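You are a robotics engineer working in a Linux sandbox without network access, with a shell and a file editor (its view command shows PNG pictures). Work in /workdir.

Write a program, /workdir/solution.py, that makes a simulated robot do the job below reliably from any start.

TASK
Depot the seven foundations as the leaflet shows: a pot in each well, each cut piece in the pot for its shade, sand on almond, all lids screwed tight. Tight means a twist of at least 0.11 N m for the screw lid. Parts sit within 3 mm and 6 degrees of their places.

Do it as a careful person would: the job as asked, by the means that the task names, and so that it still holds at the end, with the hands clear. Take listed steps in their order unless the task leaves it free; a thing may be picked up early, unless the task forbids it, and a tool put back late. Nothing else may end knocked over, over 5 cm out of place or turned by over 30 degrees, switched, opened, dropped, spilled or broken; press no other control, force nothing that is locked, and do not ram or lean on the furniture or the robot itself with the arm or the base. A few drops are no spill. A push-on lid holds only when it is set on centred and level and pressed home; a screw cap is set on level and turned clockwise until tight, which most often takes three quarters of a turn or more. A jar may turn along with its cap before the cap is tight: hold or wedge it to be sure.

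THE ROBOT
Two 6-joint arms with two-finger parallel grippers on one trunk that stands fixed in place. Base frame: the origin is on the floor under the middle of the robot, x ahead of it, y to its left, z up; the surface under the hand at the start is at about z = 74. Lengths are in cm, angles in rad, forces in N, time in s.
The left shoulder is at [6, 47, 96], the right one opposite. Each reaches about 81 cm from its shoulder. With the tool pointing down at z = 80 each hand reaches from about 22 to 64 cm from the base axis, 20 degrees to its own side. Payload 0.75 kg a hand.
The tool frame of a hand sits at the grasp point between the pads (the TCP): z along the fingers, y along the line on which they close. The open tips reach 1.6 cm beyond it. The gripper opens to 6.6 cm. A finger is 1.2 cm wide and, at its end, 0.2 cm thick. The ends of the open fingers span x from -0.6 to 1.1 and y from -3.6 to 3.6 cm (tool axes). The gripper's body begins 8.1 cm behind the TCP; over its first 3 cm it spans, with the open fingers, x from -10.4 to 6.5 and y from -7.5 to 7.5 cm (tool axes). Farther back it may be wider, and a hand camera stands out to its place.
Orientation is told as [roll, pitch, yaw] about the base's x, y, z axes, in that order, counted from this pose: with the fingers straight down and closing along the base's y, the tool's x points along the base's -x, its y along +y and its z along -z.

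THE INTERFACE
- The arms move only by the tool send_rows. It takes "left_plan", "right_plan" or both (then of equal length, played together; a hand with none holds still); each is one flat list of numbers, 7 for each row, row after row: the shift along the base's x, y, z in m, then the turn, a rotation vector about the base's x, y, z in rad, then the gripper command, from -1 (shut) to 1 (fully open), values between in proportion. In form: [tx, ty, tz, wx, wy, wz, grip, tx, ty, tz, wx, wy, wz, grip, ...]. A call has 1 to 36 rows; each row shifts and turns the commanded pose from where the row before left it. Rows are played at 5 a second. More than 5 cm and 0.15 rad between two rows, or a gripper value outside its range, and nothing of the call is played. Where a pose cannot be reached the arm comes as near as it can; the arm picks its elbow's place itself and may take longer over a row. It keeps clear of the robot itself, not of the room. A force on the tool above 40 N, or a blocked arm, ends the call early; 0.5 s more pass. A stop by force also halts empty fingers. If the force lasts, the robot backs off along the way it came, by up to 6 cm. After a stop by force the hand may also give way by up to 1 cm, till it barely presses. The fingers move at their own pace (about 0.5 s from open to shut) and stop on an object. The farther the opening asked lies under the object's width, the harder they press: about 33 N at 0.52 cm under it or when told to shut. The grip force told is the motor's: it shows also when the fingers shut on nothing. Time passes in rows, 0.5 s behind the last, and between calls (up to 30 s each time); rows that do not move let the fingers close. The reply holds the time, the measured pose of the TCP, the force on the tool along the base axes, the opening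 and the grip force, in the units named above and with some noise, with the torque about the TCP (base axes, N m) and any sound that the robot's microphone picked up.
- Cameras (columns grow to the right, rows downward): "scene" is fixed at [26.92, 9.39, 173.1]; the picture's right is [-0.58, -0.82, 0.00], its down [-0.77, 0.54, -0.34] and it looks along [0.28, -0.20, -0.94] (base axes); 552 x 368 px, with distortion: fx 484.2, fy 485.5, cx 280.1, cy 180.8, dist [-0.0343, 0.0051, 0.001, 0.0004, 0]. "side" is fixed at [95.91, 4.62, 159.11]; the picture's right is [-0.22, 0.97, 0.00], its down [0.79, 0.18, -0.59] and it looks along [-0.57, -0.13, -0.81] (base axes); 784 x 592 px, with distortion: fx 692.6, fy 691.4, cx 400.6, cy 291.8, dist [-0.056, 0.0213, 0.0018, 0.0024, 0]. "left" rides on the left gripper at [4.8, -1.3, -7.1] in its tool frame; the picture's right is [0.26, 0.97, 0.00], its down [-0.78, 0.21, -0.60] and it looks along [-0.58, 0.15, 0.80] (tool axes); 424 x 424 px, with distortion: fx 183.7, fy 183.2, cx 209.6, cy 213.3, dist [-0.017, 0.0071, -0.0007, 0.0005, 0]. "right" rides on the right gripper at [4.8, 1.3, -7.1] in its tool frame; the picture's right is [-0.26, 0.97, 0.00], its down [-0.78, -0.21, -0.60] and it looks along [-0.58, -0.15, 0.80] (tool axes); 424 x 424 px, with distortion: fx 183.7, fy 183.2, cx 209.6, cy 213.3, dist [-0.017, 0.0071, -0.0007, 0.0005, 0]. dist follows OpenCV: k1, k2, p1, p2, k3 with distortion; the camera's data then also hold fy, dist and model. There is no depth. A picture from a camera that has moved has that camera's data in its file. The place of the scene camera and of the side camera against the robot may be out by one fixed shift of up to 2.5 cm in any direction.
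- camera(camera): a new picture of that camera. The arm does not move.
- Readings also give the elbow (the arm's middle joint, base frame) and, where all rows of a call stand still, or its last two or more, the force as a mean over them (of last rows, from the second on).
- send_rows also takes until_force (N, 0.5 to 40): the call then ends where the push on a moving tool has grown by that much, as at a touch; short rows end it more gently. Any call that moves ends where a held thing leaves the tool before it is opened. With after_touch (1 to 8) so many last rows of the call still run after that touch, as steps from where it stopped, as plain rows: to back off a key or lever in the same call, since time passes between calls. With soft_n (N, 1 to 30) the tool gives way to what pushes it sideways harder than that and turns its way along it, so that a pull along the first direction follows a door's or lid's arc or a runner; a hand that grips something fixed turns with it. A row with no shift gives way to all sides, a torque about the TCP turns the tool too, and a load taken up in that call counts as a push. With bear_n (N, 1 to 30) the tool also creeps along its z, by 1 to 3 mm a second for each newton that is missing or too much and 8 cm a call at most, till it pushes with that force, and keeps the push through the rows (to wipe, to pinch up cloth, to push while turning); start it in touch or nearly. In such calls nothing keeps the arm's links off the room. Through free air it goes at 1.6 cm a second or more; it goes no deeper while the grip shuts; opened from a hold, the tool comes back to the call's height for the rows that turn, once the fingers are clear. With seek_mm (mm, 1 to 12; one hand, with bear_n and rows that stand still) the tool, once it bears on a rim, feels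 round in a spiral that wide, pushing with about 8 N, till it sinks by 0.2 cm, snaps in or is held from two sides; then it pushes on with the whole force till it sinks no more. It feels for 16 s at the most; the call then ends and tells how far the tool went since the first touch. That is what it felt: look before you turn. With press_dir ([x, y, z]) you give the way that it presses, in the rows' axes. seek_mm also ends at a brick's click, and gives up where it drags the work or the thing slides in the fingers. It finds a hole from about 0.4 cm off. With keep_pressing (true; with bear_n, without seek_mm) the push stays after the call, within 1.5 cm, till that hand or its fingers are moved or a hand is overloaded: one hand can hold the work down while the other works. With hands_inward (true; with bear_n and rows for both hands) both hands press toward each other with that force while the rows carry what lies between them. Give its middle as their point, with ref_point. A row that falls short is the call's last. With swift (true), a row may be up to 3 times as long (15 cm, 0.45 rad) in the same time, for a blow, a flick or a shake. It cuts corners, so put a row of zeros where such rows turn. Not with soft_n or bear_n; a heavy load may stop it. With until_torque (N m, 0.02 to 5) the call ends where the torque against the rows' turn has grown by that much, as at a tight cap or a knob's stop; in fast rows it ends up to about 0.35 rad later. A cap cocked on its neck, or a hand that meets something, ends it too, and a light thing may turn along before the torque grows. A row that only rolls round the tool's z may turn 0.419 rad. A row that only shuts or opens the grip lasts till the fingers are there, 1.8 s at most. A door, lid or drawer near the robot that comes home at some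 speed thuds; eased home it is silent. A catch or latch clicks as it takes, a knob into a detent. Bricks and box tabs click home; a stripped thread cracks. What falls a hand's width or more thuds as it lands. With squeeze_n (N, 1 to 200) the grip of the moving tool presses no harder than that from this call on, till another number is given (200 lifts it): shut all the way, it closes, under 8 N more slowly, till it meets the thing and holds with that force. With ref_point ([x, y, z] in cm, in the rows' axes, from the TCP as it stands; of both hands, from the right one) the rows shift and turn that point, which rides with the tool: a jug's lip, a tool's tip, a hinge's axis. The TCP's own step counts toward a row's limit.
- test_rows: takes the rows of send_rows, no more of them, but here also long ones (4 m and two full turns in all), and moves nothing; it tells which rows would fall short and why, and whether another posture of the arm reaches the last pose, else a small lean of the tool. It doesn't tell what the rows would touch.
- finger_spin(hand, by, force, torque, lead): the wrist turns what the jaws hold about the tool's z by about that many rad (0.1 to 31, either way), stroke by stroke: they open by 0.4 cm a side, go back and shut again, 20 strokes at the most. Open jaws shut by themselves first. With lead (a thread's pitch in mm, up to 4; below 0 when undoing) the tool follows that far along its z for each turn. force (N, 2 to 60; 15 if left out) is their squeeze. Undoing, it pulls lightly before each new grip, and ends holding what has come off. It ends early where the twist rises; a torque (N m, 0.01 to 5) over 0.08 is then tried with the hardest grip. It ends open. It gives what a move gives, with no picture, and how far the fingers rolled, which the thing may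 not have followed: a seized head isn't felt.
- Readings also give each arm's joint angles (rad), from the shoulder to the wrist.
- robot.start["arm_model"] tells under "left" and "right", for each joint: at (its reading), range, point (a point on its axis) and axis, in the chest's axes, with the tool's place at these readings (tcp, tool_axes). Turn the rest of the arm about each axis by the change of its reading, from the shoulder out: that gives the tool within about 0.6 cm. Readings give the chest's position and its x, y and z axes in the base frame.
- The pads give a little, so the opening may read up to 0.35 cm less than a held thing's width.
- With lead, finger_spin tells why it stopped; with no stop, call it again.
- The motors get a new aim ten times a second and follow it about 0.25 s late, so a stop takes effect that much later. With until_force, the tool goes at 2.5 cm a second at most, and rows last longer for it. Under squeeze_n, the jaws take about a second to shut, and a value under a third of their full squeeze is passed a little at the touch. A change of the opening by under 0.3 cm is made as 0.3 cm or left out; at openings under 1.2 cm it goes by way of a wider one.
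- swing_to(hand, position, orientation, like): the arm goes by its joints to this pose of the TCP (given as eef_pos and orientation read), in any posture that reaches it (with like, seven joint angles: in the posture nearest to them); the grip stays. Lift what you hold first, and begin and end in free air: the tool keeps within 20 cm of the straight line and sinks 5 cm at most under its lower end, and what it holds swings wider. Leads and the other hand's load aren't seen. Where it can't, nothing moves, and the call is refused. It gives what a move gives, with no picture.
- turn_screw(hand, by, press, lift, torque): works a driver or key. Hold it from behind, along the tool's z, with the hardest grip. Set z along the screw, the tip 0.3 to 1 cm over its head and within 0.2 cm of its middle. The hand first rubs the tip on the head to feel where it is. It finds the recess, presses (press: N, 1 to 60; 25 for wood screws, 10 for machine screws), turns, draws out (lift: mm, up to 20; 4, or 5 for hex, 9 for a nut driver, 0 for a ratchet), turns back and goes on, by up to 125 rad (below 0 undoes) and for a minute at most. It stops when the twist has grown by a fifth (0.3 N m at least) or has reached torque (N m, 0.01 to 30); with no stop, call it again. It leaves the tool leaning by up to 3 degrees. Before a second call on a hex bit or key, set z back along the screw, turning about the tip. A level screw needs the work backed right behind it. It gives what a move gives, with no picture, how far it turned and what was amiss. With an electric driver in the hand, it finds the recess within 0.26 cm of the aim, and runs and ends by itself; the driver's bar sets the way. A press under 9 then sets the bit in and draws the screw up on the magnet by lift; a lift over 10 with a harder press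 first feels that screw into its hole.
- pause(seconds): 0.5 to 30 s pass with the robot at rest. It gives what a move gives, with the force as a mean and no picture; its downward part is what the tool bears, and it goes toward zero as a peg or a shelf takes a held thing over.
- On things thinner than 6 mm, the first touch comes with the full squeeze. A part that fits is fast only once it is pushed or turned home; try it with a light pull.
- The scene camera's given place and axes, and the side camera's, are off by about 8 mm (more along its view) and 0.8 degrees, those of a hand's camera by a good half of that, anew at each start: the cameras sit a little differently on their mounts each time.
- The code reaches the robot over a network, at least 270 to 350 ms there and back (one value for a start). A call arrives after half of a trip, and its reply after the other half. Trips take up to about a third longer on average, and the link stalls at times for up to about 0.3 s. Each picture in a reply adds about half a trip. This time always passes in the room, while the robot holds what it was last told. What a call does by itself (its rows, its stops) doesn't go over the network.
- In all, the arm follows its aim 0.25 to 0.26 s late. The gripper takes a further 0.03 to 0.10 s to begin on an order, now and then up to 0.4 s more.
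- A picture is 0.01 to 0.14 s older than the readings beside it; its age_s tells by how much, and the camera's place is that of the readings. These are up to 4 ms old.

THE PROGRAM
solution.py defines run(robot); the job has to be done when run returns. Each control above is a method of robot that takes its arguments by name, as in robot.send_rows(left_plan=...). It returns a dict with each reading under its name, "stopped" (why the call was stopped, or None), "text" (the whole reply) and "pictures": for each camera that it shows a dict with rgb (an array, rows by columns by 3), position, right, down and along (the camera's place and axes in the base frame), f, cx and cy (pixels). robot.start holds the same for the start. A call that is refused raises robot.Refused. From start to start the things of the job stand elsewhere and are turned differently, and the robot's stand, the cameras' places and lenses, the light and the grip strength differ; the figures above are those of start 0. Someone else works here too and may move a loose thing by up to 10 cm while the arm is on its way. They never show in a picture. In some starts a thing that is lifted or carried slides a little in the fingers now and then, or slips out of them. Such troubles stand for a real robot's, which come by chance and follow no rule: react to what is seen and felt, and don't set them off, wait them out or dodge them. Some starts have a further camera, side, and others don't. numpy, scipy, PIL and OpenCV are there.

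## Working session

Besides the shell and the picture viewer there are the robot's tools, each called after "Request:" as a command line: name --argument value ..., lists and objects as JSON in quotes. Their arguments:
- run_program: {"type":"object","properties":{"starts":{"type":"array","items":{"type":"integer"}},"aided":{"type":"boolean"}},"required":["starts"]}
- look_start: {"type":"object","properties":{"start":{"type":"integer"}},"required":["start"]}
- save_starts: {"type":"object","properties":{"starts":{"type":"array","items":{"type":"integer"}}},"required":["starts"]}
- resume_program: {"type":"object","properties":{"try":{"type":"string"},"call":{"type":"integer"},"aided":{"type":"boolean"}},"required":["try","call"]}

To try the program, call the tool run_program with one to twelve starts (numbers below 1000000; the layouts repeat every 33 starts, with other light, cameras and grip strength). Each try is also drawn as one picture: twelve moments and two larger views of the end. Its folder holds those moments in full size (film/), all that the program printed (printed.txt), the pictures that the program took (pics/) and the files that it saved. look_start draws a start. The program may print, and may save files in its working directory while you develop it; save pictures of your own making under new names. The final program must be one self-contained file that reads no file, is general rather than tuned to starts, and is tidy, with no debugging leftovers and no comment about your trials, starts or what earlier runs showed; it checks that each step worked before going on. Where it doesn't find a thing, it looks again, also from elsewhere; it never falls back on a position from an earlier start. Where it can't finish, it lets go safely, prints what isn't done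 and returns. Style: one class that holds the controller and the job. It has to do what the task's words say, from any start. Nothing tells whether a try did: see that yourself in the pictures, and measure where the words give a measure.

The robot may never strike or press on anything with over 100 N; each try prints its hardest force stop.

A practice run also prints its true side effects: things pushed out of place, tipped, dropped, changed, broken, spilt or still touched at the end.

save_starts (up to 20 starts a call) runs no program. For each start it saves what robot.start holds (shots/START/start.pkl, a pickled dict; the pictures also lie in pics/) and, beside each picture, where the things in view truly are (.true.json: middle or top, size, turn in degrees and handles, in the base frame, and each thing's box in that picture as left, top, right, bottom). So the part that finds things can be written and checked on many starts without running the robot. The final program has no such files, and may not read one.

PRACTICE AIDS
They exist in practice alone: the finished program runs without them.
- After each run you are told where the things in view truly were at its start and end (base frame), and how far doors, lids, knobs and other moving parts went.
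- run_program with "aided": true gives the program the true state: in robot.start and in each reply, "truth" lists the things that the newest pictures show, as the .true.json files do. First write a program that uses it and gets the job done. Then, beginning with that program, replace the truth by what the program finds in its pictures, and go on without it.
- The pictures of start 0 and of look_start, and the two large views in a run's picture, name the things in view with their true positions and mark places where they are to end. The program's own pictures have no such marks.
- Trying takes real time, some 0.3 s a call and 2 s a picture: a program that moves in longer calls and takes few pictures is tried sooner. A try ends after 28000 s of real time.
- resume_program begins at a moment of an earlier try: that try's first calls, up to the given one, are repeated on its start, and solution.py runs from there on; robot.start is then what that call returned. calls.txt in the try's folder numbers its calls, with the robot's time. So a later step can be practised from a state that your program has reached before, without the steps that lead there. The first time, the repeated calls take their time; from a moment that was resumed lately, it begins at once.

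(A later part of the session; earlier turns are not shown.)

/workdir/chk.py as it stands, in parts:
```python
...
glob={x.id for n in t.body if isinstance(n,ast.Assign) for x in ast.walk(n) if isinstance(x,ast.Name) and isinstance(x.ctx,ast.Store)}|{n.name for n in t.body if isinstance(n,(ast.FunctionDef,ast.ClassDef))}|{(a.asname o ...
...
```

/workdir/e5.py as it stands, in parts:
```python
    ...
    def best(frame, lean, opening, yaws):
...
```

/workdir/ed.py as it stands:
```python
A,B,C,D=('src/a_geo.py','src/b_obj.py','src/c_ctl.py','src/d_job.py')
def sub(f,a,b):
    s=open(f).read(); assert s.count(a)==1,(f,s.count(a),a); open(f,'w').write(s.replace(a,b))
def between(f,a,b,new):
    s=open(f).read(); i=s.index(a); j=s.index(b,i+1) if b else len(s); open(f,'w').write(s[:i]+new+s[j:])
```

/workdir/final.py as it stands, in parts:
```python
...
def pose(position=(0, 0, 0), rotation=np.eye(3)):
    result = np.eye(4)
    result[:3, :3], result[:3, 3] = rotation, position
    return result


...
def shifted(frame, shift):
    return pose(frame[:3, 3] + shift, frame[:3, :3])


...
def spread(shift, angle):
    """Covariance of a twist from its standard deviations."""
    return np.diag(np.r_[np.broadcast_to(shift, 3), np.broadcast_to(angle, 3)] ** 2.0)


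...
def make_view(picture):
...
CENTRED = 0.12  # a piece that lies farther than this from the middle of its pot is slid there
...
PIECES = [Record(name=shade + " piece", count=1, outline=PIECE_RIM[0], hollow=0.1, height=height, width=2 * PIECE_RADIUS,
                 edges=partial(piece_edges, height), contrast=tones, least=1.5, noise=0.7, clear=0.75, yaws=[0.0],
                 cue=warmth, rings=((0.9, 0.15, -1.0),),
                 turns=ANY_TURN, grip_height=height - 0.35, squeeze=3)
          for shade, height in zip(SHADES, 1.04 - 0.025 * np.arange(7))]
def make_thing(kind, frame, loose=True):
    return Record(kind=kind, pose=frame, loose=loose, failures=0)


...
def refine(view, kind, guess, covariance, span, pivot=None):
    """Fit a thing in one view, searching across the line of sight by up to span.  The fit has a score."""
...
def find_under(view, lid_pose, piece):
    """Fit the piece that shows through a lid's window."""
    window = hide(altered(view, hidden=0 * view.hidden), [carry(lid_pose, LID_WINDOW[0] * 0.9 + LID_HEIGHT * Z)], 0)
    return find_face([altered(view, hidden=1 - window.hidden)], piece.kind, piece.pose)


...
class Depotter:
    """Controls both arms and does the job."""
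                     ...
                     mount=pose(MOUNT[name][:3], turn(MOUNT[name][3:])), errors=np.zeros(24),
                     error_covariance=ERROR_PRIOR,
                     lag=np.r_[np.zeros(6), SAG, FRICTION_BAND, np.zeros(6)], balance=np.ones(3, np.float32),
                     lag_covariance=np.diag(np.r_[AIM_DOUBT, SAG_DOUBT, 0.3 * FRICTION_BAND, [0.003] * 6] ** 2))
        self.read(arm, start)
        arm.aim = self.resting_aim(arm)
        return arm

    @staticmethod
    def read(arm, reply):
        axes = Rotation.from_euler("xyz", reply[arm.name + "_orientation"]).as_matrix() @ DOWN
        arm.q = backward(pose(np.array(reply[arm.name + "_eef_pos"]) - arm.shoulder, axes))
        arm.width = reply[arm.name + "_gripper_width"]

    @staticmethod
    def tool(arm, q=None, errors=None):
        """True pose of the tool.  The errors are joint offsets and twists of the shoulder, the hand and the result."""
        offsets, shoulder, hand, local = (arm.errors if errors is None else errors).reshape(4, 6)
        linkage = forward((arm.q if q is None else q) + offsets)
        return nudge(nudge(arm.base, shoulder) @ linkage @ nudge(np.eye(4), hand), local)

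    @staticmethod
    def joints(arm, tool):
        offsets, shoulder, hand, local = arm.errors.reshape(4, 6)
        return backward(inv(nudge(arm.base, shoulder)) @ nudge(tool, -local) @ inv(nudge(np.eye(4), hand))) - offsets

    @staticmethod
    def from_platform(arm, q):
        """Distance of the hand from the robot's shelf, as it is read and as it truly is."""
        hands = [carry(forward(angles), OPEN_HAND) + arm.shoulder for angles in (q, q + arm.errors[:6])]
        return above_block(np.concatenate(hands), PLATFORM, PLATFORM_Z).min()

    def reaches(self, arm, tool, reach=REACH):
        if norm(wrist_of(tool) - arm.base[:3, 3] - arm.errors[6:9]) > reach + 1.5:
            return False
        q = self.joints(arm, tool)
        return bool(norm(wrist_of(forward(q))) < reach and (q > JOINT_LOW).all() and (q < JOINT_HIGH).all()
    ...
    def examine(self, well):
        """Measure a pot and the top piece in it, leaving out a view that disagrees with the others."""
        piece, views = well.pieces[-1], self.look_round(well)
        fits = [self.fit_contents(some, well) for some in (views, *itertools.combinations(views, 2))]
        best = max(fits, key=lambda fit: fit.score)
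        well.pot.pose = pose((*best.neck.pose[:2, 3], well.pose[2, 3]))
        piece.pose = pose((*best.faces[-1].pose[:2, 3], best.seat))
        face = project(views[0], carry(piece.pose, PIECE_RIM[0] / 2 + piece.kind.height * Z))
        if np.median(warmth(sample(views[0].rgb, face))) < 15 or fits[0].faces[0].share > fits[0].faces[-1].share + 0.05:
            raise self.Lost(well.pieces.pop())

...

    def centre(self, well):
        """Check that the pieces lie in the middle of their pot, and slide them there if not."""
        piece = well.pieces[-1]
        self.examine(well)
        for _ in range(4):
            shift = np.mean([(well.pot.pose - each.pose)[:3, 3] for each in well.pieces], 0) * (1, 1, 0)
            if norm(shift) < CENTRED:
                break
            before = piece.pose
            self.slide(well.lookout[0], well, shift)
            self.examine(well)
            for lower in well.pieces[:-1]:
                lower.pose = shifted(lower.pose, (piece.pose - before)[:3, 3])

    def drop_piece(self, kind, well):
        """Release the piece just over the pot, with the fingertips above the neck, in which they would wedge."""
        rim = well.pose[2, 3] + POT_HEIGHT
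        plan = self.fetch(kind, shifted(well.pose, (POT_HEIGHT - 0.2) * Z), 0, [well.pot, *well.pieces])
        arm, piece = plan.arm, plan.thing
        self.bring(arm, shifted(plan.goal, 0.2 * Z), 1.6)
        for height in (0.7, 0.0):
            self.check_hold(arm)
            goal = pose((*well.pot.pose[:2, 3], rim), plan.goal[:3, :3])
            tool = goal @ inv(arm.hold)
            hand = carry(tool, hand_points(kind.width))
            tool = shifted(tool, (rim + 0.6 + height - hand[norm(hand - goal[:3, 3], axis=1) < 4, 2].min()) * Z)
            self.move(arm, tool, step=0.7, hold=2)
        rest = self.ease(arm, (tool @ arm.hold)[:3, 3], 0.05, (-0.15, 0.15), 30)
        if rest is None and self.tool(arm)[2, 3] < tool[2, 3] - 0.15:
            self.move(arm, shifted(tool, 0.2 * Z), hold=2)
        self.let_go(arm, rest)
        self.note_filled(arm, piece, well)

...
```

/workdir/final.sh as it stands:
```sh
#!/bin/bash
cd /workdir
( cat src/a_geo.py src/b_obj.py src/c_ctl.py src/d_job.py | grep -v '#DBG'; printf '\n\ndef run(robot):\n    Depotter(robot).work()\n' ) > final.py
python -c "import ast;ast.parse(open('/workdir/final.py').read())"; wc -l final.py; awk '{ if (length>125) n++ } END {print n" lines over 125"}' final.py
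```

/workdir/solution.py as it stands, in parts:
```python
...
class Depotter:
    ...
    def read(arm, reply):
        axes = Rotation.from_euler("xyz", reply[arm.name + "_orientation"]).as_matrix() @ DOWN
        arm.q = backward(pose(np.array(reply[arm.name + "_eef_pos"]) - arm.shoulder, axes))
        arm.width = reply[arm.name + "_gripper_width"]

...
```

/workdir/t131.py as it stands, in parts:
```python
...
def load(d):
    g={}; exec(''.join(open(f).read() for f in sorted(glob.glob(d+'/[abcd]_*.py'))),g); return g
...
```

View /workdir/v/a.png

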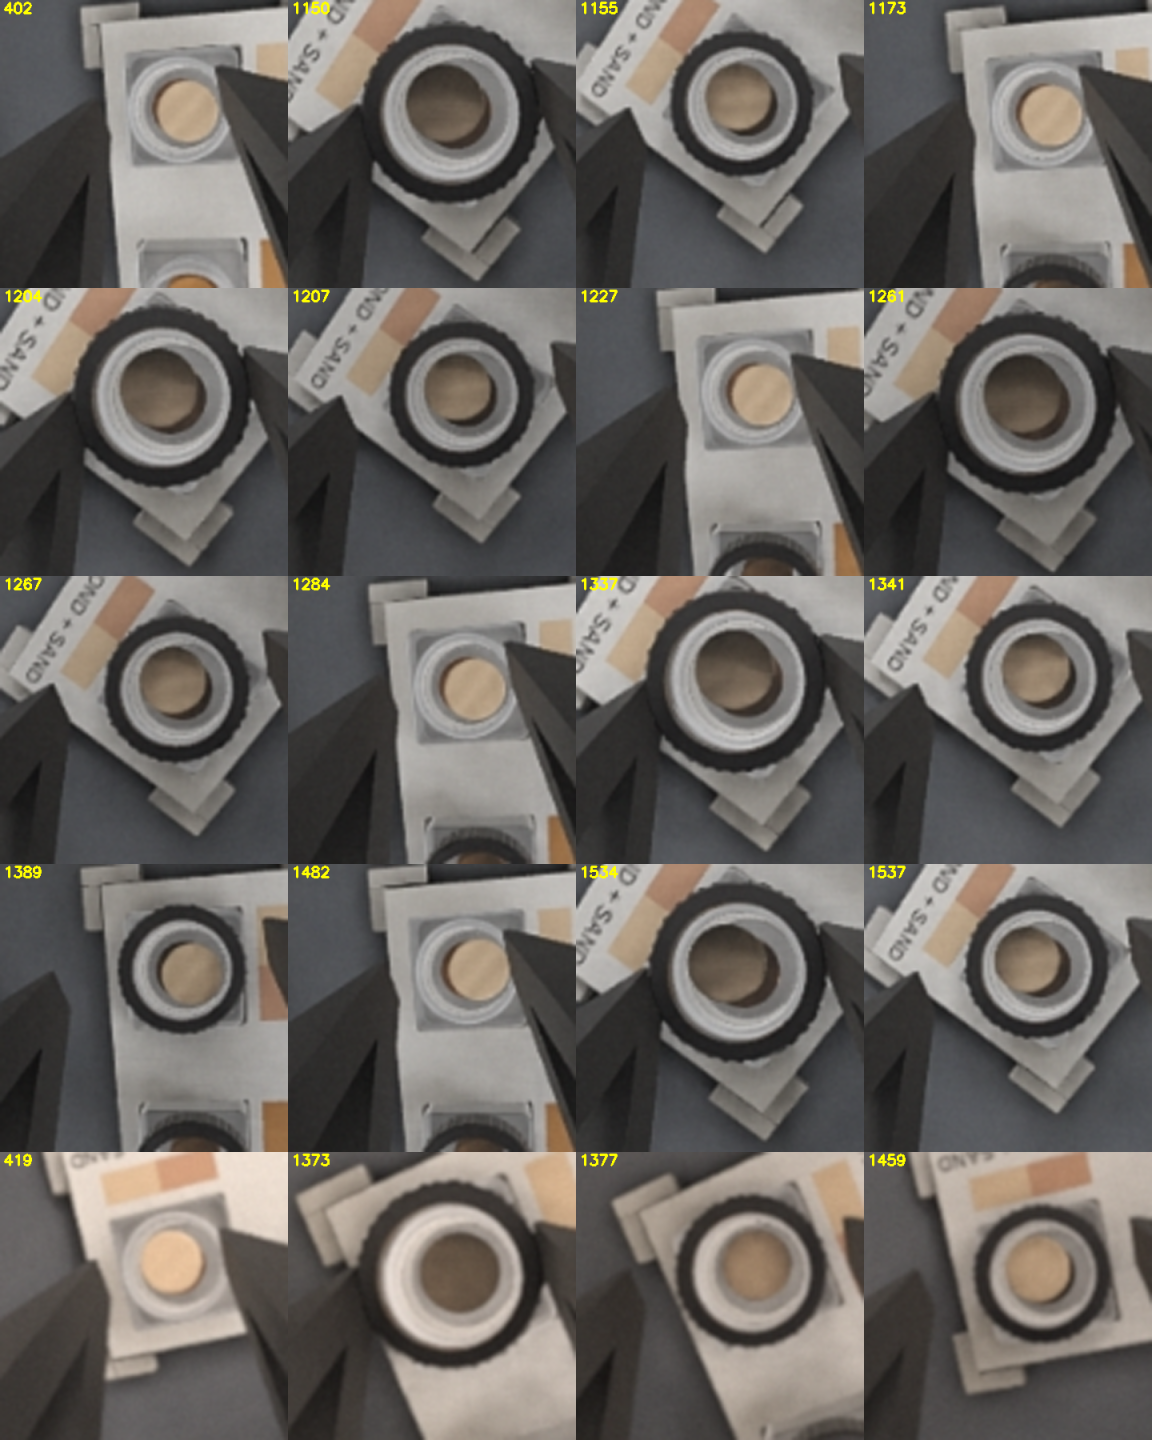

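```bash
cd /workdir; cat > p5.py <<'E'
from ed import *
sub(D, '''        well.pot.pose = pose((*best.neck.pose[:2, 3], well.pose[2, 3]))
''', '''        for lower in well.pieces[:-1]:
            lower.pose = shifted(lower.pose, (best.neck.pose - well.pot.pose)[:3, 3] * (1, 1, 0))
        well.pot.pose = pose((*best.neck.pose[:2, 3], well.pose[2, 3]))
''')
between(D, "    def centre(self, well):", "    def drop_piece(self, kind, well):", '''    @staticmethod
    def way_to_middle(well, piece):
        return (well.pot.pose - piece.pose)[:3, 3] * (1, 1, 0)

    def centre(self, well):
        """Check that the pieces lie in the middle of their pot, and slide them there if not.

        Stacked pieces slide as one.  The upper one counts double, as it shifts more easily when the pot is closed.
        """
        self.examine(well)
        for _ in range(4):
            ways = [self.way_to_middle(well, piece) for piece in well.pieces]
            shift = np.average(ways, 0, 1 + np.arange(len(ways)))
            if norm(shift) < CENTRED and (norm(ways[-1]) < 1.5 * CENTRED or norm(shift) < CENTRED / 2):
                break
            self.slide(well.lookout[0], well, shift)
            self.examine(well)
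            for lower in well.pieces[:-1]:
                lower.pose = shifted(lower.pose, ways[-1] - self.way_to_middle(well, well.pieces[-1]))

''')
E
python p5.py && cp final.py final_052.py && ./final.sh && python chk.py && cat > t144.py <<'E'
import numpy as np, json, glob, cv2, final as F
from PIL import Image
# centre(): real examine bookkeeping with stubbed vision, on simulated stacks
for true in ([(0,0),(-.25,0)],[(0,0),(-.4,0)],[(.11,0),(-.23,0)],[(0,0),(.1,0)],[(.2,0),(.2,.1)],[(.11,0)],[(.13,0)],[(.3,.2)]):
    true=[np.r_[t,0.] for t in true]; d=F.Depotter.__new__(F.Depotter); n=[0]; pot=np.array([.05,-.03,75.2])
    kinds=F.PIECES[-len(true):]
    well=F.Record(pose=F.pose((0,0,75.2)),pot=F.make_thing(F.POT,F.pose((.15,.1,75.2))),lookout=(None,None),
                  pieces=[F.make_thing(k,F.pose(np.array([.15,.1,75.7])+t)) for k,t in zip(kinds,true)])
    d.look_round=lambda w:[F.Record(rgb=None)]*3
    d.fit_contents=lambda v,w:F.Record(neck=F.Record(pose=F.pose(pot)),faces=[F.Record(pose=F.pose(pot+t),share=1) for t in true],seat=76.6,score=1)
    def slide(a,w,s):
        n[0]+=1
        for t in true: t+=s
    d.slide=slide; keep=F.project,F.sample,F.warmth; F.project=lambda *a:0; F.sample=lambda *a:0; F.warmth=lambda a:99
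    d.centre(well); F.project,F.sample,F.warmth=keep
    print(n[0],'true',[t[:2].round(2).tolist() for t in true],'held',[(-d.way_to_middle(well,p))[:2].round(2).tolist() for p in well.pieces])
# final offset of the sand piece against its lid, from the last overhead picture
for run,call,guess in (('052_start326',1459,(42.9,-21.2)),('052_start321',1593,(47.9,-21.2))):
    D='runs/'+run; fs=sorted([f for f in glob.glob(D+'/pics/*.json') if not f.split('/')[-1].startswith('000')],key=lambda f:int(f.split('/')[-1].split('_')[0]))
    cams=[int(l.split()[0]) for l in open(D+'/calls.txt') if l.split()[-1]=='camera']; f=fs[cams.index(call)]
    view=F.make_view({**json.load(open(f)),'rgb':np.array(Image.open(f[:-4]+'png').convert('RGB'))})
    fits=[F.refine(view,F.LID,F.pose((*guess,z)),F.spread((1,1,.5),.02),2.5) for z in np.arange(75.5,79,.4)]
    lid=max(fits,key=lambda x:x.score); p=lid.pose[:3,3]
    u=F.find_under(view,lid.pose,F.make_thing(F.PIECES[-1],F.pose(p+(-0.28)*F.Z)))
    s=(u.pose-lid.pose)[:2,3]; print(run,'lid',p.round(2),round(lid.score,2),'sand-lid',s.round(2),round(np.linalg.norm(s),2),u.matched)
E
timeout 100 python t144.py
```

```text
1892 final.py
 lines over 125
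unused def __init__
agreement unused {'score', 'count'}
self attrs undefined set()
robot attrs {'start', 'send_rows', 'camera', 'Refused'}
fields never read {None}
1 true [[0.17, 0.0], [-0.08, 0.0]] held [[0.17, -0.0], [-0.08, -0.0]]
1 true [[0.27, 0.0], [-0.13, 0.0]] held [[0.27, -0.0], [-0.13, -0.0]]
1 true [[0.23, 0.0], [-0.11, 0.0]] held [[0.23, -0.0], [-0.11, -0.0]]
0 true [[0.0, 0.0], [0.1, 0.0]] held [[-0.0, -0.0], [0.1, -0.0]]
1 true [[-0.0, -0.07], [-0.0, 0.03]] held [[-0.0, -0.07], [-0.0, 0.03]]
0 true [[0.11, 0.0]] held [[0.11, -0.0]]
1 true [[0.0, 0.0]] held [[-0.0, -0.0]]
1 true [[0.0, 0.0]] held [[-0.0, -0.0]]
052_start326 lid [ 43.01 -21.28  76.51] 1.75 sand-lid [-0.21 -0.14] 0.25 22
052_start321 lid [ 48.43 -21.07  76.57] 1.86 sand-lid [-0.38 -0.05] 0.39 24
```

```bash
cd /workdir; cp -r src src_bak13; cp final.py solution.py; md5sum solution.py; grep -c "DBG" solution.py
```

```text
5b2c8f05407742665ececaf576393faa  solution.py
0
```

Request:
run_program --starts '[330,331,332,333,334,335,336,337,338,339]' --aided false

```text
start 330: the program ran to its end; ended at 2453 s after 1356 calls; force stops 0; side effects: none; picture: runs/053_start330/film.png
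truly, at the start (base frame, cm): square pot middle [50.1, 22.5, 75.2], turned 67.0 degrees; square pot middle [35.1, -8.8, 76.0], turned -148.0 degrees; square pot middle [62.9, 23.1, 75.2], turned -46.0 degrees; square pot middle [42.5, 12.4, 76.0], turned 16.0 degrees; square pot middle [51.0, 13.2, 76.0], turned 163.0 degrees; square pot middle [31.7, -2.0, 75.7], turned -167.0 degrees; cut cocoa piece middle [57.6, 4.5, 81.6], turned -90.0 degrees; cut chestnut piece middle [57.6, -0.5, 81.5], turned -90.0 degrees; cut amber piece middle [57.6, -5.5, 81.5], turned -90.0 degrees; cut toffee piece middle [57.6, -10.5, 81.5], turned -90.0 degrees; cut honey piece middle [57.6, -15.5, 81.5], turned -90.0 degrees; cut almond piece middle [57.6, -20.5, 81.5], turned -90.0 degrees; cut sand piece middle [57.6, -25.5, 81.5], turned -90.0 degrees; screw lid middle [36.5, -35.5, 75.3], turned -96.0 degrees; screw lid middle [50.0, -34.8, 75.3], turned -90.0 degrees; screw lid middle [43.2, -34.8, 75.3], turned -90.0 degrees
truly, at the end (base frame, cm): square pot middle [48.0, -1.0, 76.4], turned -2.0 degrees; square pot middle [47.9, -26.2, 76.4], turned 178.0 degrees; square pot middle [48.0, 5.3, 76.4], turned -90.0 degrees; square pot middle [48.0, -7.3, 76.4], turned 88.0 degrees; square pot middle [47.9, -13.6, 76.4], turned 88.0 degrees; square pot middle [47.9, -19.9, 76.4], turned 89.0 degrees; cut cocoa piece middle [48.0, 5.2, 76.2], turned -66.0 degrees; cut chestnut piece middle [47.8, -1.0, 76.2], turned -62.0 degrees; cut amber piece middle [47.9, -7.3, 76.2], turned -83.0 degrees; cut toffee piece middle [47.8, -13.6, 76.2], turned 167.0 degrees; cut honey piece middle [47.8, -19.9, 76.2], turned 178.0 degrees; cut almond piece middle [47.9, -26.2,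 76.2], turned 129.0 degrees; cut sand piece middle [48.0, -26.2, 77.1], turned 159.0 degrees; screw lid middle [47.9, -13.6, 77.5], turned 82.0 degrees; screw lid middle [48.0, -7.3, 77.5], turned 147.0 degrees; screw lid middle [48.0, -1.0, 77.5], turned 128.0 degrees
All pieces are in their pots and all lids are tight.

start 331: the program ran to its end; ended at 2470 s after 1375 calls; force stops 0; side effects: none; picture: runs/053_start331/film.png
truly, at the start (base frame, cm): square pot middle [38.3, 28.5, 75.2], turned 169.0 degrees; square pot middle [55.5, 17.5, 76.0], turned -122.0 degrees; square pot middle [64.1, 27.9, 75.2], turned -36.0 degrees; square pot middle [36.1, -6.5, 76.0], turned -145.0 degrees; square pot middle [33.3, 6.4, 76.0], turned 92.0 degrees; square pot middle [31.2, -26.2, 75.6], turned 103.0 degrees; cut cocoa piece middle [57.6, 9.5, 81.6], turned -90.0 degrees; cut chestnut piece middle [57.6, 4.5, 81.5], turned -90.0 degrees; cut amber piece middle [57.6, -0.5, 81.5], turned -90.0 degrees; cut toffee piece middle [57.6, -5.5, 81.5], turned -90.0 degrees; cut honey piece middle [57.6, -10.5, 81.5], turned -90.0 degrees; cut almond piece middle [57.6, -15.5, 81.5], turned -90.0 degrees; cut sand piece middle [57.6, -20.5, 81.5], turned -90.0 degrees; screw lid middle [60.0, -33.1, 75.1], turned 7.0 degrees; screw lid middle [49.1, -28.1, 75.3], turned 61.0 degrees; screw lid middle [43.2, -29.8, 75.3], turned -90.0 degrees
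truly, at the end (base frame, cm): square pot middle [48.0, 10.3, 76.4], turned 178.0 degrees; square pot middle [47.9, -2.3, 76.4], turned 178.0 degrees; square pot middle [48.0, 4.0, 76.4], turned -92.0 degrees; square pot middle [47.9, -14.9, 76.4], turned 178.0 degrees; square pot middle [47.9, -8.6, 76.4], turned -1.0 degrees; square pot middle [47.9, -21.2, 76.4], turned -2.0 degrees; cut cocoa piece middle [48.1, 10.4, 76.2], turned -79.0 degrees; cut chestnut piece middle [47.9, 4.0, 76.2], turned -133.0 degrees; cut amber piece middle [47.9, -2.3, 76.2], turned -63.0 degrees; cut toffee piece middle [47.8, -8.6, 76.2], turned -81.0 degrees; cut honey piece middle [47.8, -14.9, 76.2], turned -114.0 degrees; cut almond piece middle [47.7, -21.3, 76.2], turned 169.0 degrees; cut sand piece middle [47.9, -21.1, 77.1], turned 154.0 degrees; screw lid middle [47.9, -14.9, 77.5], turned 54.0 degrees; screw lid middle [47.9, -2.3, 77.5], turned -31.0 degrees; screw lid middle [47.9, -8.6, 77.5], turned 87.0 degrees
All pieces are in their pots and all lids are tight.

start 332: the program ran to its end; ended at 2995 s after 1770 calls; force stops 0; side effects: none; picture: runs/053_start332/film.png
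truly, at the start (base frame, cm): square pot middle [51.5, 18.5, 76.0], turned 49.0 degrees; square pot middle [61.4, 30.4, 75.2], turned -41.0 degrees; square pot middle [54.1, 28.4, 75.2], turned 81.0 degrees; square pot middle [29.4, 13.6, 75.2], turned 73.0 degrees; square pot middle [42.0, 20.9, 76.0], turned 56.0 degrees; square pot middle [32.6, 23.6, 75.7], turned 54.0 degrees; cut cocoa piece middle [57.6, 9.5, 81.6], turned -90.0 degrees; cut chestnut piece middle [57.6, 4.5, 81.5], turned -90.0 degrees; cut amber piece middle [57.6, -0.5, 81.5], turned -90.0 degrees; cut toffee piece middle [57.6, -5.5, 81.5], turned -90.0 degrees; cut honey piece middle [57.6, -10.5, 81.5], turned -90.0 degrees; cut almond piece middle [57.6, -15.5, 81.5], turned -90.0 degrees; cut sand piece middle [57.6, -20.5, 81.5], turned -90.0 degrees; screw lid middle [59.4, -27.2, 75.3], turned 77.0 degrees; screw lid middle [50.0, -29.8, 75.3], turned -90.0 degrees; screw lid middle [44.0, -27.9, 75.3], turned 69.0 degrees
truly, at the end (base frame, cm): square pot middle [47.9, -14.9, 76.4], turned -2.0 degrees; square pot middle [48.0, 10.3, 76.4], turned 0.0 degrees; square pot middle [48.0, 3.9, 76.4], turned 0.0 degrees; square pot middle [47.9, -21.3, 76.4], turned -1.0 degrees; square pot middle [47.9, -8.6, 76.4], turned -1.0 degrees; square pot middle [48.0, -2.3, 76.4], turned 88.0 degrees; cut cocoa piece middle [48.1, 10.3, 76.2], turned -90.0 degrees; cut chestnut piece middle [48.0, 4.0, 76.2], turned -93.0 degrees; cut amber piece middle [47.8, -2.4, 76.2], turned -83.0 degrees; cut toffee piece middle [47.8, -8.6, 76.2], turned -92.0 degrees; cut honey piece middle [48.0, -14.9, 76.2], turned -114.0 degrees; cut almond piece middle [47.6, -21.3, 76.2], turned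 167.0 degrees; cut sand piece middle [47.8, -21.3, 77.1], turned 147.0 degrees; screw lid middle [48.0, -2.3, 77.5], turned 104.0 degrees; screw lid middle [47.9, -14.9, 77.5], turned 78.0 degrees; screw lid middle [47.9, -8.6, 77.5], turned -152.0 degrees
All pieces are in their pots and all lids are tight.

start 333: the program ran to its end; ended at 2531 s after 1428 calls; force stops 0; side effects: none; picture: runs/053_start333/film.png
truly, at the start (base frame, cm): square pot middle [52.5, 17.6, 76.0], turned 32.0 degrees; square pot middle [59.4, 27.2, 75.2], turned -23.0 degrees; square pot middle [35.0, 33.7, 75.2], turned 106.0 degrees; square pot middle [62.0, 20.1, 75.7], turned -156.0 degrees; square pot middle [29.7, 5.4, 75.2], turned -150.0 degrees; square pot middle [30.2, -27.8, 75.2], turned 62.0 degrees; cut cocoa piece middle [57.6, 9.5, 81.6], turned -90.0 degrees; cut chestnut piece middle [57.6, 4.5, 81.5], turned -90.0 degrees; cut amber piece middle [57.6, -0.5, 81.5], turned -90.0 degrees; cut toffee piece middle [57.6, -5.5, 81.5], turned -90.0 degrees; cut honey piece middle [57.6, -10.5, 81.5], turned -90.0 degrees; cut almond piece middle [57.6, -15.5, 81.5], turned -90.0 degrees; cut sand piece middle [57.6, -20.5, 81.5], turned -90.0 degrees; screw lid middle [36.6, -39.3, 74.5], turned 164.0 degrees; screw lid middle [48.7, -32.8, 75.3], turned 107.0 degrees; screw lid middle [43.2, -29.8, 75.3], turned -90.0 degrees
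truly, at the end (base frame, cm): square pot middle [48.0, -8.6, 76.4], turned -1.0 degrees; square pot middle [48.0, 4.0, 76.4], turned -92.0 degrees; square pot middle [48.1, 10.3, 76.4], turned -2.0 degrees; square pot middle [48.0, -2.3, 76.4], turned 178.0 degrees; square pot middle [48.0, -14.9, 76.4], turned 179.0 degrees; square pot middle [47.9, -21.2, 76.4], turned -2.0 degrees; cut cocoa piece middle [48.1, 10.3, 76.2], turned -92.0 degrees; cut chestnut piece middle [48.0, 4.0, 76.2], turned -134.0 degrees; cut amber piece middle [47.9, -2.2, 76.2], turned -59.0 degrees; cut toffee piece middle [47.9, -8.7, 76.2], turned -52.0 degrees; cut honey piece middle [47.8, -14.9, 76.2], turned -113.0 degrees; cut almond piece middle [47.9, -21.3, 76.2], turned 30.0 degrees; cut sand piece middle [47.8, -21.1, 77.1], turned 9.0 degrees; screw lid middle [47.9, -21.2, 77.5], turned 34.0 degrees; screw lid middle [48.0, -8.6, 77.5], turned -24.0 degrees; screw lid middle [48.0, -2.3, 77.5], turned 129.0 degrees
All pieces are in their pots and all lids are tight.

start 334: the program ran to its end; ended at 2236 s after 1298 calls; force stops 0; side effects: none; picture: runs/053_start334/film.png
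truly, at the start (base frame, cm): square pot middle [33.6, 29.2, 75.2], turned -168.0 degrees; square pot middle [59.0, 28.2, 75.2], turned -26.0 degrees; square pot middle [48.4, 28.6, 75.2], turned 171.0 degrees; square pot middle [31.8, -14.4, 75.7], turned 83.0 degrees; square pot middle [36.2, -6.0, 76.0], turned 149.0 degrees; square pot middle [33.8, 7.9, 76.0], turned -118.0 degrees; cut cocoa piece middle [57.6, 9.5, 81.6], turned -90.0 degrees; cut chestnut piece middle [57.6, 4.5, 81.5], turned -90.0 degrees; cut amber piece middle [57.6, -0.5, 81.5], turned -90.0 degrees; cut toffee piece middle [57.6, -5.5, 81.5], turned -90.0 degrees; cut honey piece middle [57.6, -10.5, 81.5], turned -90.0 degrees; cut almond piece middle [57.6, -15.5, 81.5], turned -90.0 degrees; cut sand piece middle [57.6, -20.5, 81.5], turned -90.0 degrees; screw lid middle [53.6, -38.1, 74.5], turned -174.0 degrees; screw lid middle [50.0, -29.8, 75.3], turned -90.0 degrees; screw lid middle [43.2, -29.8, 75.3], turned -90.0 degrees
truly, at the end (base frame, cm): square pot middle [48.0, 10.2, 76.4], turned 88.0 degrees; square pot middle [48.0, -2.4, 76.4], turned -2.0 degrees; square pot middle [48.0, 3.9, 76.4], turned 88.0 degrees; square pot middle [47.9, -21.3, 76.4], turned -2.0 degrees; square pot middle [47.9, -15.0, 76.4], turned 88.0 degrees; square pot middle [47.9, -8.7, 76.4], turned 179.0 degrees; cut cocoa piece middle [48.0, 10.3, 76.2], turned -102.0 degrees; cut chestnut piece middle [48.0, 4.0, 76.2], turned -122.0 degrees; cut amber piece middle [47.9, -2.4, 76.2], turned -122.0 degrees; cut toffee piece middle [47.9, -8.7, 76.2], turned -93.0 degrees; cut honey piece middle [48.0, -15.1, 76.2], turned -162.0 degrees; cut almond piece middle [47.6, -21.2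, 76.2], turned 178.0 degrees; cut sand piece middle [47.9, -21.4, 77.1], turned 159.0 degrees; screw lid middle [47.9, -15.0, 77.5], turned 114.0 degrees; screw lid middle [48.0, -2.4, 77.5], turned -171.0 degrees; screw lid middle [47.9, -8.7, 77.5], turned 99.0 degrees
All pieces are in their pots and all lids are tight.

start 335: the program ran to its end; ended at 2136 s after 1140 calls; force stops 0; side effects: none; picture: runs/053_start335/film.png
truly, at the start (base frame, cm): square pot middle [29.4, 14.8, 75.2], turned 28.0 degrees; square pot middle [65.0, 21.5, 75.2], turned -38.0 degrees; square pot middle [45.6, 23.5, 75.2], turned 85.0 degrees; square pot middle [49.8, 15.2, 76.0], turned 128.0 degrees; square pot middle [30.8, -2.0, 75.6], turned 40.0 degrees; square pot middle [43.7, 16.2, 76.0], turned -18.0 degrees; cut cocoa piece middle [57.6, 4.5, 81.6], turned -90.0 degrees; cut chestnut piece middle [57.6, -0.5, 81.5], turned -90.0 degrees; cut amber piece middle [57.6, -5.5, 81.5], turned -90.0 degrees; cut toffee piece middle [57.6, -10.5, 81.5], turned -90.0 degrees; cut honey piece middle [57.6, -15.5, 81.5], turned -90.0 degrees; cut almond piece middle [57.6, -20.5, 81.5], turned -90.0 degrees; cut sand piece middle [57.6, -25.5, 81.5], turned -90.0 degrees; screw lid middle [49.0, -48.2, 74.5], turned -155.0 degrees; screw lid middle [48.7, -38.3, 75.3], turned 88.0 degrees; screw lid middle [43.2, -34.8, 75.3], turned -90.0 degrees
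truly, at the end (base frame, cm): square pot middle [47.9, -19.9, 76.4], turned -2.0 degrees; square pot middle [48.0, -1.0, 76.4], turned -92.0 degrees; square pot middle [48.1, 5.3, 76.4], turned -92.0 degrees; square pot middle [48.0, -13.6, 76.4], turned 88.0 degrees; square pot middle [47.9, -26.2, 76.4], turned -2.0 degrees; square pot middle [48.0, -7.3, 76.4], turned -2.0 degrees; cut cocoa piece middle [48.0, 5.3, 76.2], turned -134.0 degrees; cut chestnut piece middle [48.0, -0.9, 76.2], turned -61.0 degrees; cut amber piece middle [48.0, -7.3, 76.2], turned -63.0 degrees; cut toffee piece middle [47.9, -13.6, 76.2], turned -112.0 degrees; cut honey piece middle [47.9, -20.1, 76.2], turned 178.0 degrees; cut almond piece middle [47.8, -26.2, 76.2], turned 127.0 degrees; cut sand piece middle [47.9, -26.2, 77.1], turned 157.0 degrees; screw lid middle [47.9, -26.2, 77.5], turned -66.0 degrees; screw lid middle [47.9, -19.9, 77.5], turned 176.0 degrees; screw lid middle [48.0, -13.6, 77.5], turned 98.0 degrees
All pieces are in their pots and all lids are tight.

start 336: the program ran to its end; ended at 2399 s after 1316 calls; force stops 0; side effects: none; picture: runs/053_start336/film.png
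truly, at the start (base frame, cm): square pot middle [59.3, 22.3, 76.0], turned -152.0 degrees; square pot middle [48.1, 30.1, 75.2], turned -87.0 degrees; square pot middle [29.6, 12.0, 75.2], turned 156.0 degrees; square pot middle [51.9, 16.9, 76.0], turned -25.0 degrees; square pot middle [36.8, 29.4, 75.2], turned -122.0 degrees; square pot middle [36.9, 15.9, 76.0], turned 33.0 degrees; cut cocoa piece middle [57.6, 9.5, 81.6], turned -90.0 degrees; cut chestnut piece middle [57.6, 4.5, 81.5], turned -90.0 degrees; cut amber piece middle [57.6, -0.5, 81.5], turned -90.0 degrees; cut toffee piece middle [57.6, -5.5, 81.5], turned -90.0 degrees; cut honey piece middle [57.6, -10.5, 81.5], turned -90.0 degrees; cut almond piece middle [57.6, -15.5, 81.5], turned -90.0 degrees; cut sand piece middle [57.6, -20.5, 81.5], turned -90.0 degrees; screw lid middle [53.2, -41.8, 74.5], turned -132.0 degrees; screw lid middle [49.8, -33.1, 75.3], turned -170.0 degrees; screw lid middle [43.1, -31.4, 75.3], turned -138.0 degrees
truly, at the end (base frame, cm): square pot middle [48.0, -2.3, 76.4], turned 179.0 degrees; square pot middle [48.1, 10.3, 76.4], turned 178.0 degrees; square pot middle [47.9, -21.2, 76.4], turned 88.0 degrees; square pot middle [48.0, -8.6, 76.4], turned -92.0 degrees; square pot middle [48.0, 4.0, 76.4], turned 178.0 degrees; square pot middle [48.0, -14.9, 76.4], turned -2.0 degrees; cut cocoa piece middle [48.1, 10.4, 76.2], turned -71.0 degrees; cut chestnut piece middle [48.1, 4.0, 76.2], turned -133.0 degrees; cut amber piece middle [47.9, -2.4, 76.2], turned -85.0 degrees; cut toffee piece middle [47.9, -8.7, 76.2], turned -94.0 degrees; cut honey piece middle [47.9, -14.8, 76.2], turned -162.0 degrees; cut almond piece middle [48.0, -21.2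, 76.2], turned -1.0 degrees; cut sand piece middle [47.8, -21.2, 77.1], turned 9.0 degrees; screw lid middle [47.9, -21.2, 77.5], turned -123.0 degrees; screw lid middle [48.0, -14.9, 77.5], turned -11.0 degrees; screw lid middle [48.0, -8.6, 77.5], turned 50.0 degrees
All pieces are in their pots and all lids are tight.

start 337: the program ran to its end; ended at 2430 s after 1341 calls; force stops 0; side effects: none; picture: runs/053_start337/film.png
truly, at the start (base frame, cm): square pot middle [44.7, 31.1, 75.2], turned -70.0 degrees; square pot middle [42.9, 20.5, 76.0], turned 157.0 degrees; square pot middle [57.1, 20.1, 76.0], turned 165.0 degrees; square pot middle [33.4, 23.0, 75.9], turned -5.0 degrees; square pot middle [38.8, 12.4, 76.0], turned -21.0 degrees; square pot middle [32.1, 6.5, 75.8], turned -136.0 degrees; cut cocoa piece middle [57.6, 9.5, 81.6], turned -90.0 degrees; cut chestnut piece middle [57.6, 4.5, 81.5], turned -90.0 degrees; cut amber piece middle [57.6, -0.5, 81.5], turned -90.0 degrees; cut toffee piece middle [57.6, -5.5, 81.5], turned -90.0 degrees; cut honey piece middle [57.6, -10.5, 81.5], turned -90.0 degrees; cut almond piece middle [57.6, -15.5, 81.5], turned -90.0 degrees; cut sand piece middle [57.6, -20.5, 81.5], turned -90.0 degrees; screw lid middle [56.3, -26.3, 75.3], turned -81.0 degrees; screw lid middle [50.0, -29.8, 75.3], turned -90.0 degrees; screw lid middle [43.0, -28.8, 75.3], turned 14.0 degrees
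truly, at the end (base frame, cm): square pot middle [48.1, 10.3, 76.4], turned -2.0 degrees; square pot middle [48.0, -2.4, 76.4], turned 179.0 degrees; square pot middle [48.0, -8.7, 76.4], turned 88.0 degrees; square pot middle [48.1, 4.0, 76.4], turned -92.0 degrees; square pot middle [47.9, -15.0, 76.4], turned -92.0 degrees; square pot middle [47.9, -21.3, 76.4], turned 178.0 degrees; cut cocoa piece middle [48.1, 10.3, 76.2], turned -91.0 degrees; cut chestnut piece middle [48.1, 4.0, 76.2], turned -103.0 degrees; cut amber piece middle [48.1, -2.3, 76.2], turned -83.0 degrees; cut toffee piece middle [48.0, -8.6, 76.2], turned -62.0 degrees; cut honey piece middle [48.0, -15.0, 76.2], turned 164.0 degrees; cut almond piece middle [47.7, -21.3, 76.2], turned 168.0 degrees; cut sand piece middle [47.9, -21.3, 77.1], turned 149.0 degrees; screw lid middle [48.1, 4.0, 77.5], turned -116.0 degrees; screw lid middle [47.9, -15.0, 77.5], turned 159.0 degrees; screw lid middle [48.0, -2.4, 77.5], turned -138.0 degrees
All pieces are in their pots and all lids are tight.

start 338: the program ran to its end; ended at 2158 s after 1229 calls; force stops 0; side effects: none; picture: runs/053_start338/film.png
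truly, at the start (base frame, cm): square pot middle [32.1, 4.8, 75.8], turned -100.0 degrees; square pot middle [67.4, 24.8, 75.2], turned -132.0 degrees; square pot middle [30.7, -3.3, 75.2], turned -5.0 degrees; square pot middle [30.3, 11.4, 75.2], turned 37.0 degrees; square pot middle [43.1, 21.1, 76.0], turned 45.0 degrees; square pot middle [38.6, 13.8, 76.0], turned -19.0 degrees; cut cocoa piece middle [57.6, 9.5, 81.6], turned -90.0 degrees; cut chestnut piece middle [57.6, 4.5, 81.5], turned -90.0 degrees; cut amber piece middle [57.6, -0.5, 81.5], turned -90.0 degrees; cut toffee piece middle [57.6, -5.5, 81.5], turned -90.0 degrees; cut honey piece middle [57.6, -10.5, 81.5], turned -90.0 degrees; cut almond piece middle [57.6, -15.5, 81.5], turned -90.0 degrees; cut sand piece middle [57.6, -20.5, 81.5], turned -90.0 degrees; screw lid middle [64.8, -35.9, 74.5], turned -158.0 degrees; screw lid middle [49.0, -27.6, 75.3], turned -100.0 degrees; screw lid middle [43.2, -29.8, 75.3], turned -90.0 degrees
truly, at the end (base frame, cm): square pot middle [47.9, -14.9, 76.4], turned 178.0 degrees; square pot middle [48.1, 10.3, 76.4], turned -91.0 degrees; square pot middle [47.9, -21.2, 76.4], turned -92.0 degrees; square pot middle [48.0, -8.6, 76.4], turned -2.0 degrees; square pot middle [48.0, 4.0, 76.4], turned 0.0 degrees; square pot middle [48.0, -2.3, 76.4], turned -92.0 degrees; cut cocoa piece middle [48.1, 10.4, 76.2], turned -91.0 degrees; cut chestnut piece middle [47.9, 4.2, 76.2], turned -101.0 degrees; cut amber piece middle [47.8, -2.2, 76.2], turned -113.0 degrees; cut toffee piece middle [47.9, -8.5, 76.2], turned -92.0 degrees; cut honey piece middle [48.0, -14.8, 76.2], turned 6.0 degrees; cut almond piece middle [47.9, -21.1, 76.2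], turned 8.0 degrees; cut sand piece middle [47.8, -21.4, 77.1], turned 36.0 degrees; screw lid middle [47.9, -14.9, 77.5], turned -61.0 degrees; screw lid middle [48.0, -2.3, 77.5], turned 161.0 degrees; screw lid middle [48.0, -8.6, 77.5], turned 117.0 degrees
All pieces are in their pots and all lids are tight.

start 339: the program ran to its end; ended at 2515 s after 1385 calls; force stops 0; side effects: none; picture: runs/053_start339/film.png
truly, at the start (base frame, cm): square pot middle [51.9, 32.3, 75.2], turned -78.0 degrees; square pot middle [47.1, 21.3, 76.0], turned 70.0 degrees; square pot middle [67.1, 19.6, 75.2], turned -50.0 degrees; square pot middle [37.1, 3.0, 76.0], turned 126.0 degrees; square pot middle [31.2, 15.5, 75.7], turned -126.0 degrees; square pot middle [32.6, 27.2, 75.2], turned -39.0 degrees; cut cocoa piece middle [57.6, 9.5, 81.6], turned -90.0 degrees; cut chestnut piece middle [57.6, 4.5, 81.5], turned -90.0 degrees; cut amber piece middle [57.6, -0.5, 81.5], turned -90.0 degrees; cut toffee piece middle [57.6, -5.5, 81.5], turned -90.0 degrees; cut honey piece middle [57.6, -10.5, 81.5], turned -90.0 degrees; cut almond piece middle [57.6, -15.5, 81.5], turned -90.0 degrees; cut sand piece middle [57.6, -20.5, 81.5], turned -90.0 degrees; screw lid middle [47.0, -40.0, 74.5], turned 69.0 degrees; screw lid middle [50.0, -29.8, 75.3], turned -90.0 degrees; screw lid middle [43.2, -29.8, 75.3], turned -90.0 degrees
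truly, at the end (base frame, cm): square pot middle [48.0, 10.3, 76.4], turned -1.0 degrees; square pot middle [48.0, -2.3, 76.4], turned 89.0 degrees; square pot middle [48.0, -8.6, 76.4], turned 179.0 degrees; square pot middle [47.9, -21.2, 76.4], turned 88.0 degrees; square pot middle [48.0, -14.9, 76.4], turned 179.0 degrees; square pot middle [48.0, 4.0, 76.4], turned -92.0 degrees; cut cocoa piece middle [48.1, 10.3, 76.2], turned -92.0 degrees; cut chestnut piece middle [47.9, 4.1, 76.2], turned -72.0 degrees; cut amber piece middle [47.9, -2.2, 76.2], turned -83.0 degrees; cut toffee piece middle [47.8, -8.7, 76.2], turned -82.0 degrees; cut honey piece middle [48.0, -14.8, 76.2], turned -112.0 degrees; cut almond piece middle [47.9, -21.1, 76.2], turned 166.0 degrees; cut sand piece middle [47.8, -21.3, 77.1], turned 146.0 degrees; screw lid middle [47.9, -21.2, 77.5], turned -3.0 degrees; screw lid middle [48.0, -8.6, 77.5], turned 158.0 degrees; screw lid middle [48.0, -14.9, 77.5], turned 101.0 degrees
All pieces are in their pots and all lids are tight.
```

```bash
cd /workdir; md5sum solution.py final.py final_052.py; diff final_052.py solution.py
```

```text
5b2c8f05407742665ececaf576393faa  solution.py
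5b2c8f05407742665ececaf576393faa  final.py
5bd8f223d2c62345b0b7c3a4386e3e76  final_052.py
1507a1508,1509
>         for lower in well.pieces[:-1]:
>             lower.pose = shifted(lower.pose, (best.neck.pose - well.pot.pose)[:3, 3] * (1, 1, 0))
1544a1547,1550
>     @staticmethod
>     def way_to_middle(well, piece):
>         return (well.pot.pose - piece.pose)[:3, 3] * (1, 1, 0)
> 
1546,1547c1552,1555
<         """Check that the pieces lie in the middle of their pot, and slide them there if not."""
<         piece = well.pieces[-1]
---
>         """Check that the pieces lie in the middle of their pot, and slide them there if not.
> 
>         Stacked pieces slide as one.  The upper one counts double, as it shifts more easily when the pot is closed.
>         """
1550,1551c1558,1560
<             shift = np.mean([(well.pot.pose - each.pose)[:3, 3] for each in well.pieces], 0) * (1, 1, 0)
<             if norm(shift) < CENTRED:
---
>             ways = [self.way_to_middle(well, piece) for piece in well.pieces]
>             shift = np.average(ways, 0, 1 + np.arange(len(ways)))
>             if norm(shift) < CENTRED and (norm(ways[-1]) < 1.5 * CENTRED or norm(shift) < CENTRED / 2):
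1553d1561
<             before = piece.pose
1557c1565
<                 lower.pose = shifted(lower.pose, (piece.pose - before)[:3, 3])
---
>                 lower.pose = shifted(lower.pose, ways[-1] - self.way_to_middle(well, well.pieces[-1]))
```

```bash
cd /workdir && md5sum solution.py final.py final_052.py && diff solution.py final_052.py
```

```text
5b2c8f05407742665ececaf576393faa  solution.py
5b2c8f05407742665ececaf576393faa  final.py
5bd8f223d2c62345b0b7c3a4386e3e76  final_052.py
1508,1509d1507
<         for lower in well.pieces[:-1]:
<             lower.pose = shifted(lower.pose, (best.neck.pose - well.pot.pose)[:3, 3] * (1, 1, 0))
1547,1550d1544
<     @staticmethod
<     def way_to_middle(well, piece):
<         return (well.pot.pose - piece.pose)[:3, 3] * (1, 1, 0)
< 
1552,1555c1546,1547
<         """Check that the pieces lie in the middle of their pot, and slide them there if not.
< 
<         Stacked pieces slide as one.  The upper one counts double, as it shifts more easily when the pot is closed.
<         """
---
>         """Check that the pieces lie in the middle of their pot, and slide them there if not."""
>         piece = well.pieces[-1]
1558,1560c1550,1551
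<             ways = [self.way_to_middle(well, piece) for piece in well.pieces]
<             shift = np.average(ways, 0, 1 + np.arange(len(ways)))
<             if norm(shift) < CENTRED and (norm(ways[-1]) < 1.5 * CENTRED or norm(shift) < CENTRED / 2):
---
>             shift = np.mean([(well.pot.pose - each.pose)[:3, 3] for each in well.pieces], 0) * (1, 1, 0)
>             if norm(shift) < CENTRED:
1561a1553
>             before = piece.pose
1565c1557
<                 lower.pose = shifted(lower.pose, ways[-1] - self.way_to_middle(well, well.pieces[-1]))
---
>                 lower.pose = shifted(lower.pose, (piece.pose - before)[:3, 3])
```

```bash
cd /workdir && cp solution.py final_053.py && cp final_052.py solution.py && md5sum solution.py && python3 -c "
import ast,solution
t=ast.parse(open('solution.py').read())
print('classes',[n.name for n in t.body if isinstance(n,ast.ClassDef)]); print('run' , callable(solution.run))
print('imports',[ast.unparse(n) for n in ast.walk(t) if isinstance(n,(ast.Import,ast.ImportFrom))])
" && grep -nE "\bopen\(|truth|pickle|imwrite|imread|np\.load|np\.save|DEBUG|debug|TODO" solution.py; grep -n "print(" solution.py
```

```text
5bd8f223d2c62345b0b7c3a4386e3e76  solution.py
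classes ['Depotter']
run True
imports ['import itertools', 'from functools import partial', 'from types import SimpleNamespace as Record', 'import cv2', 'import numpy as np', 'from numpy.linalg import inv, norm', 'from scipy.spatial import ConvexHull', 'from scipy.spatial.transform import Rotation']
1880:        print("Not done - " + "; ".join(remains) if remains else "All pieces are in their pots and all lids are tight.")
```

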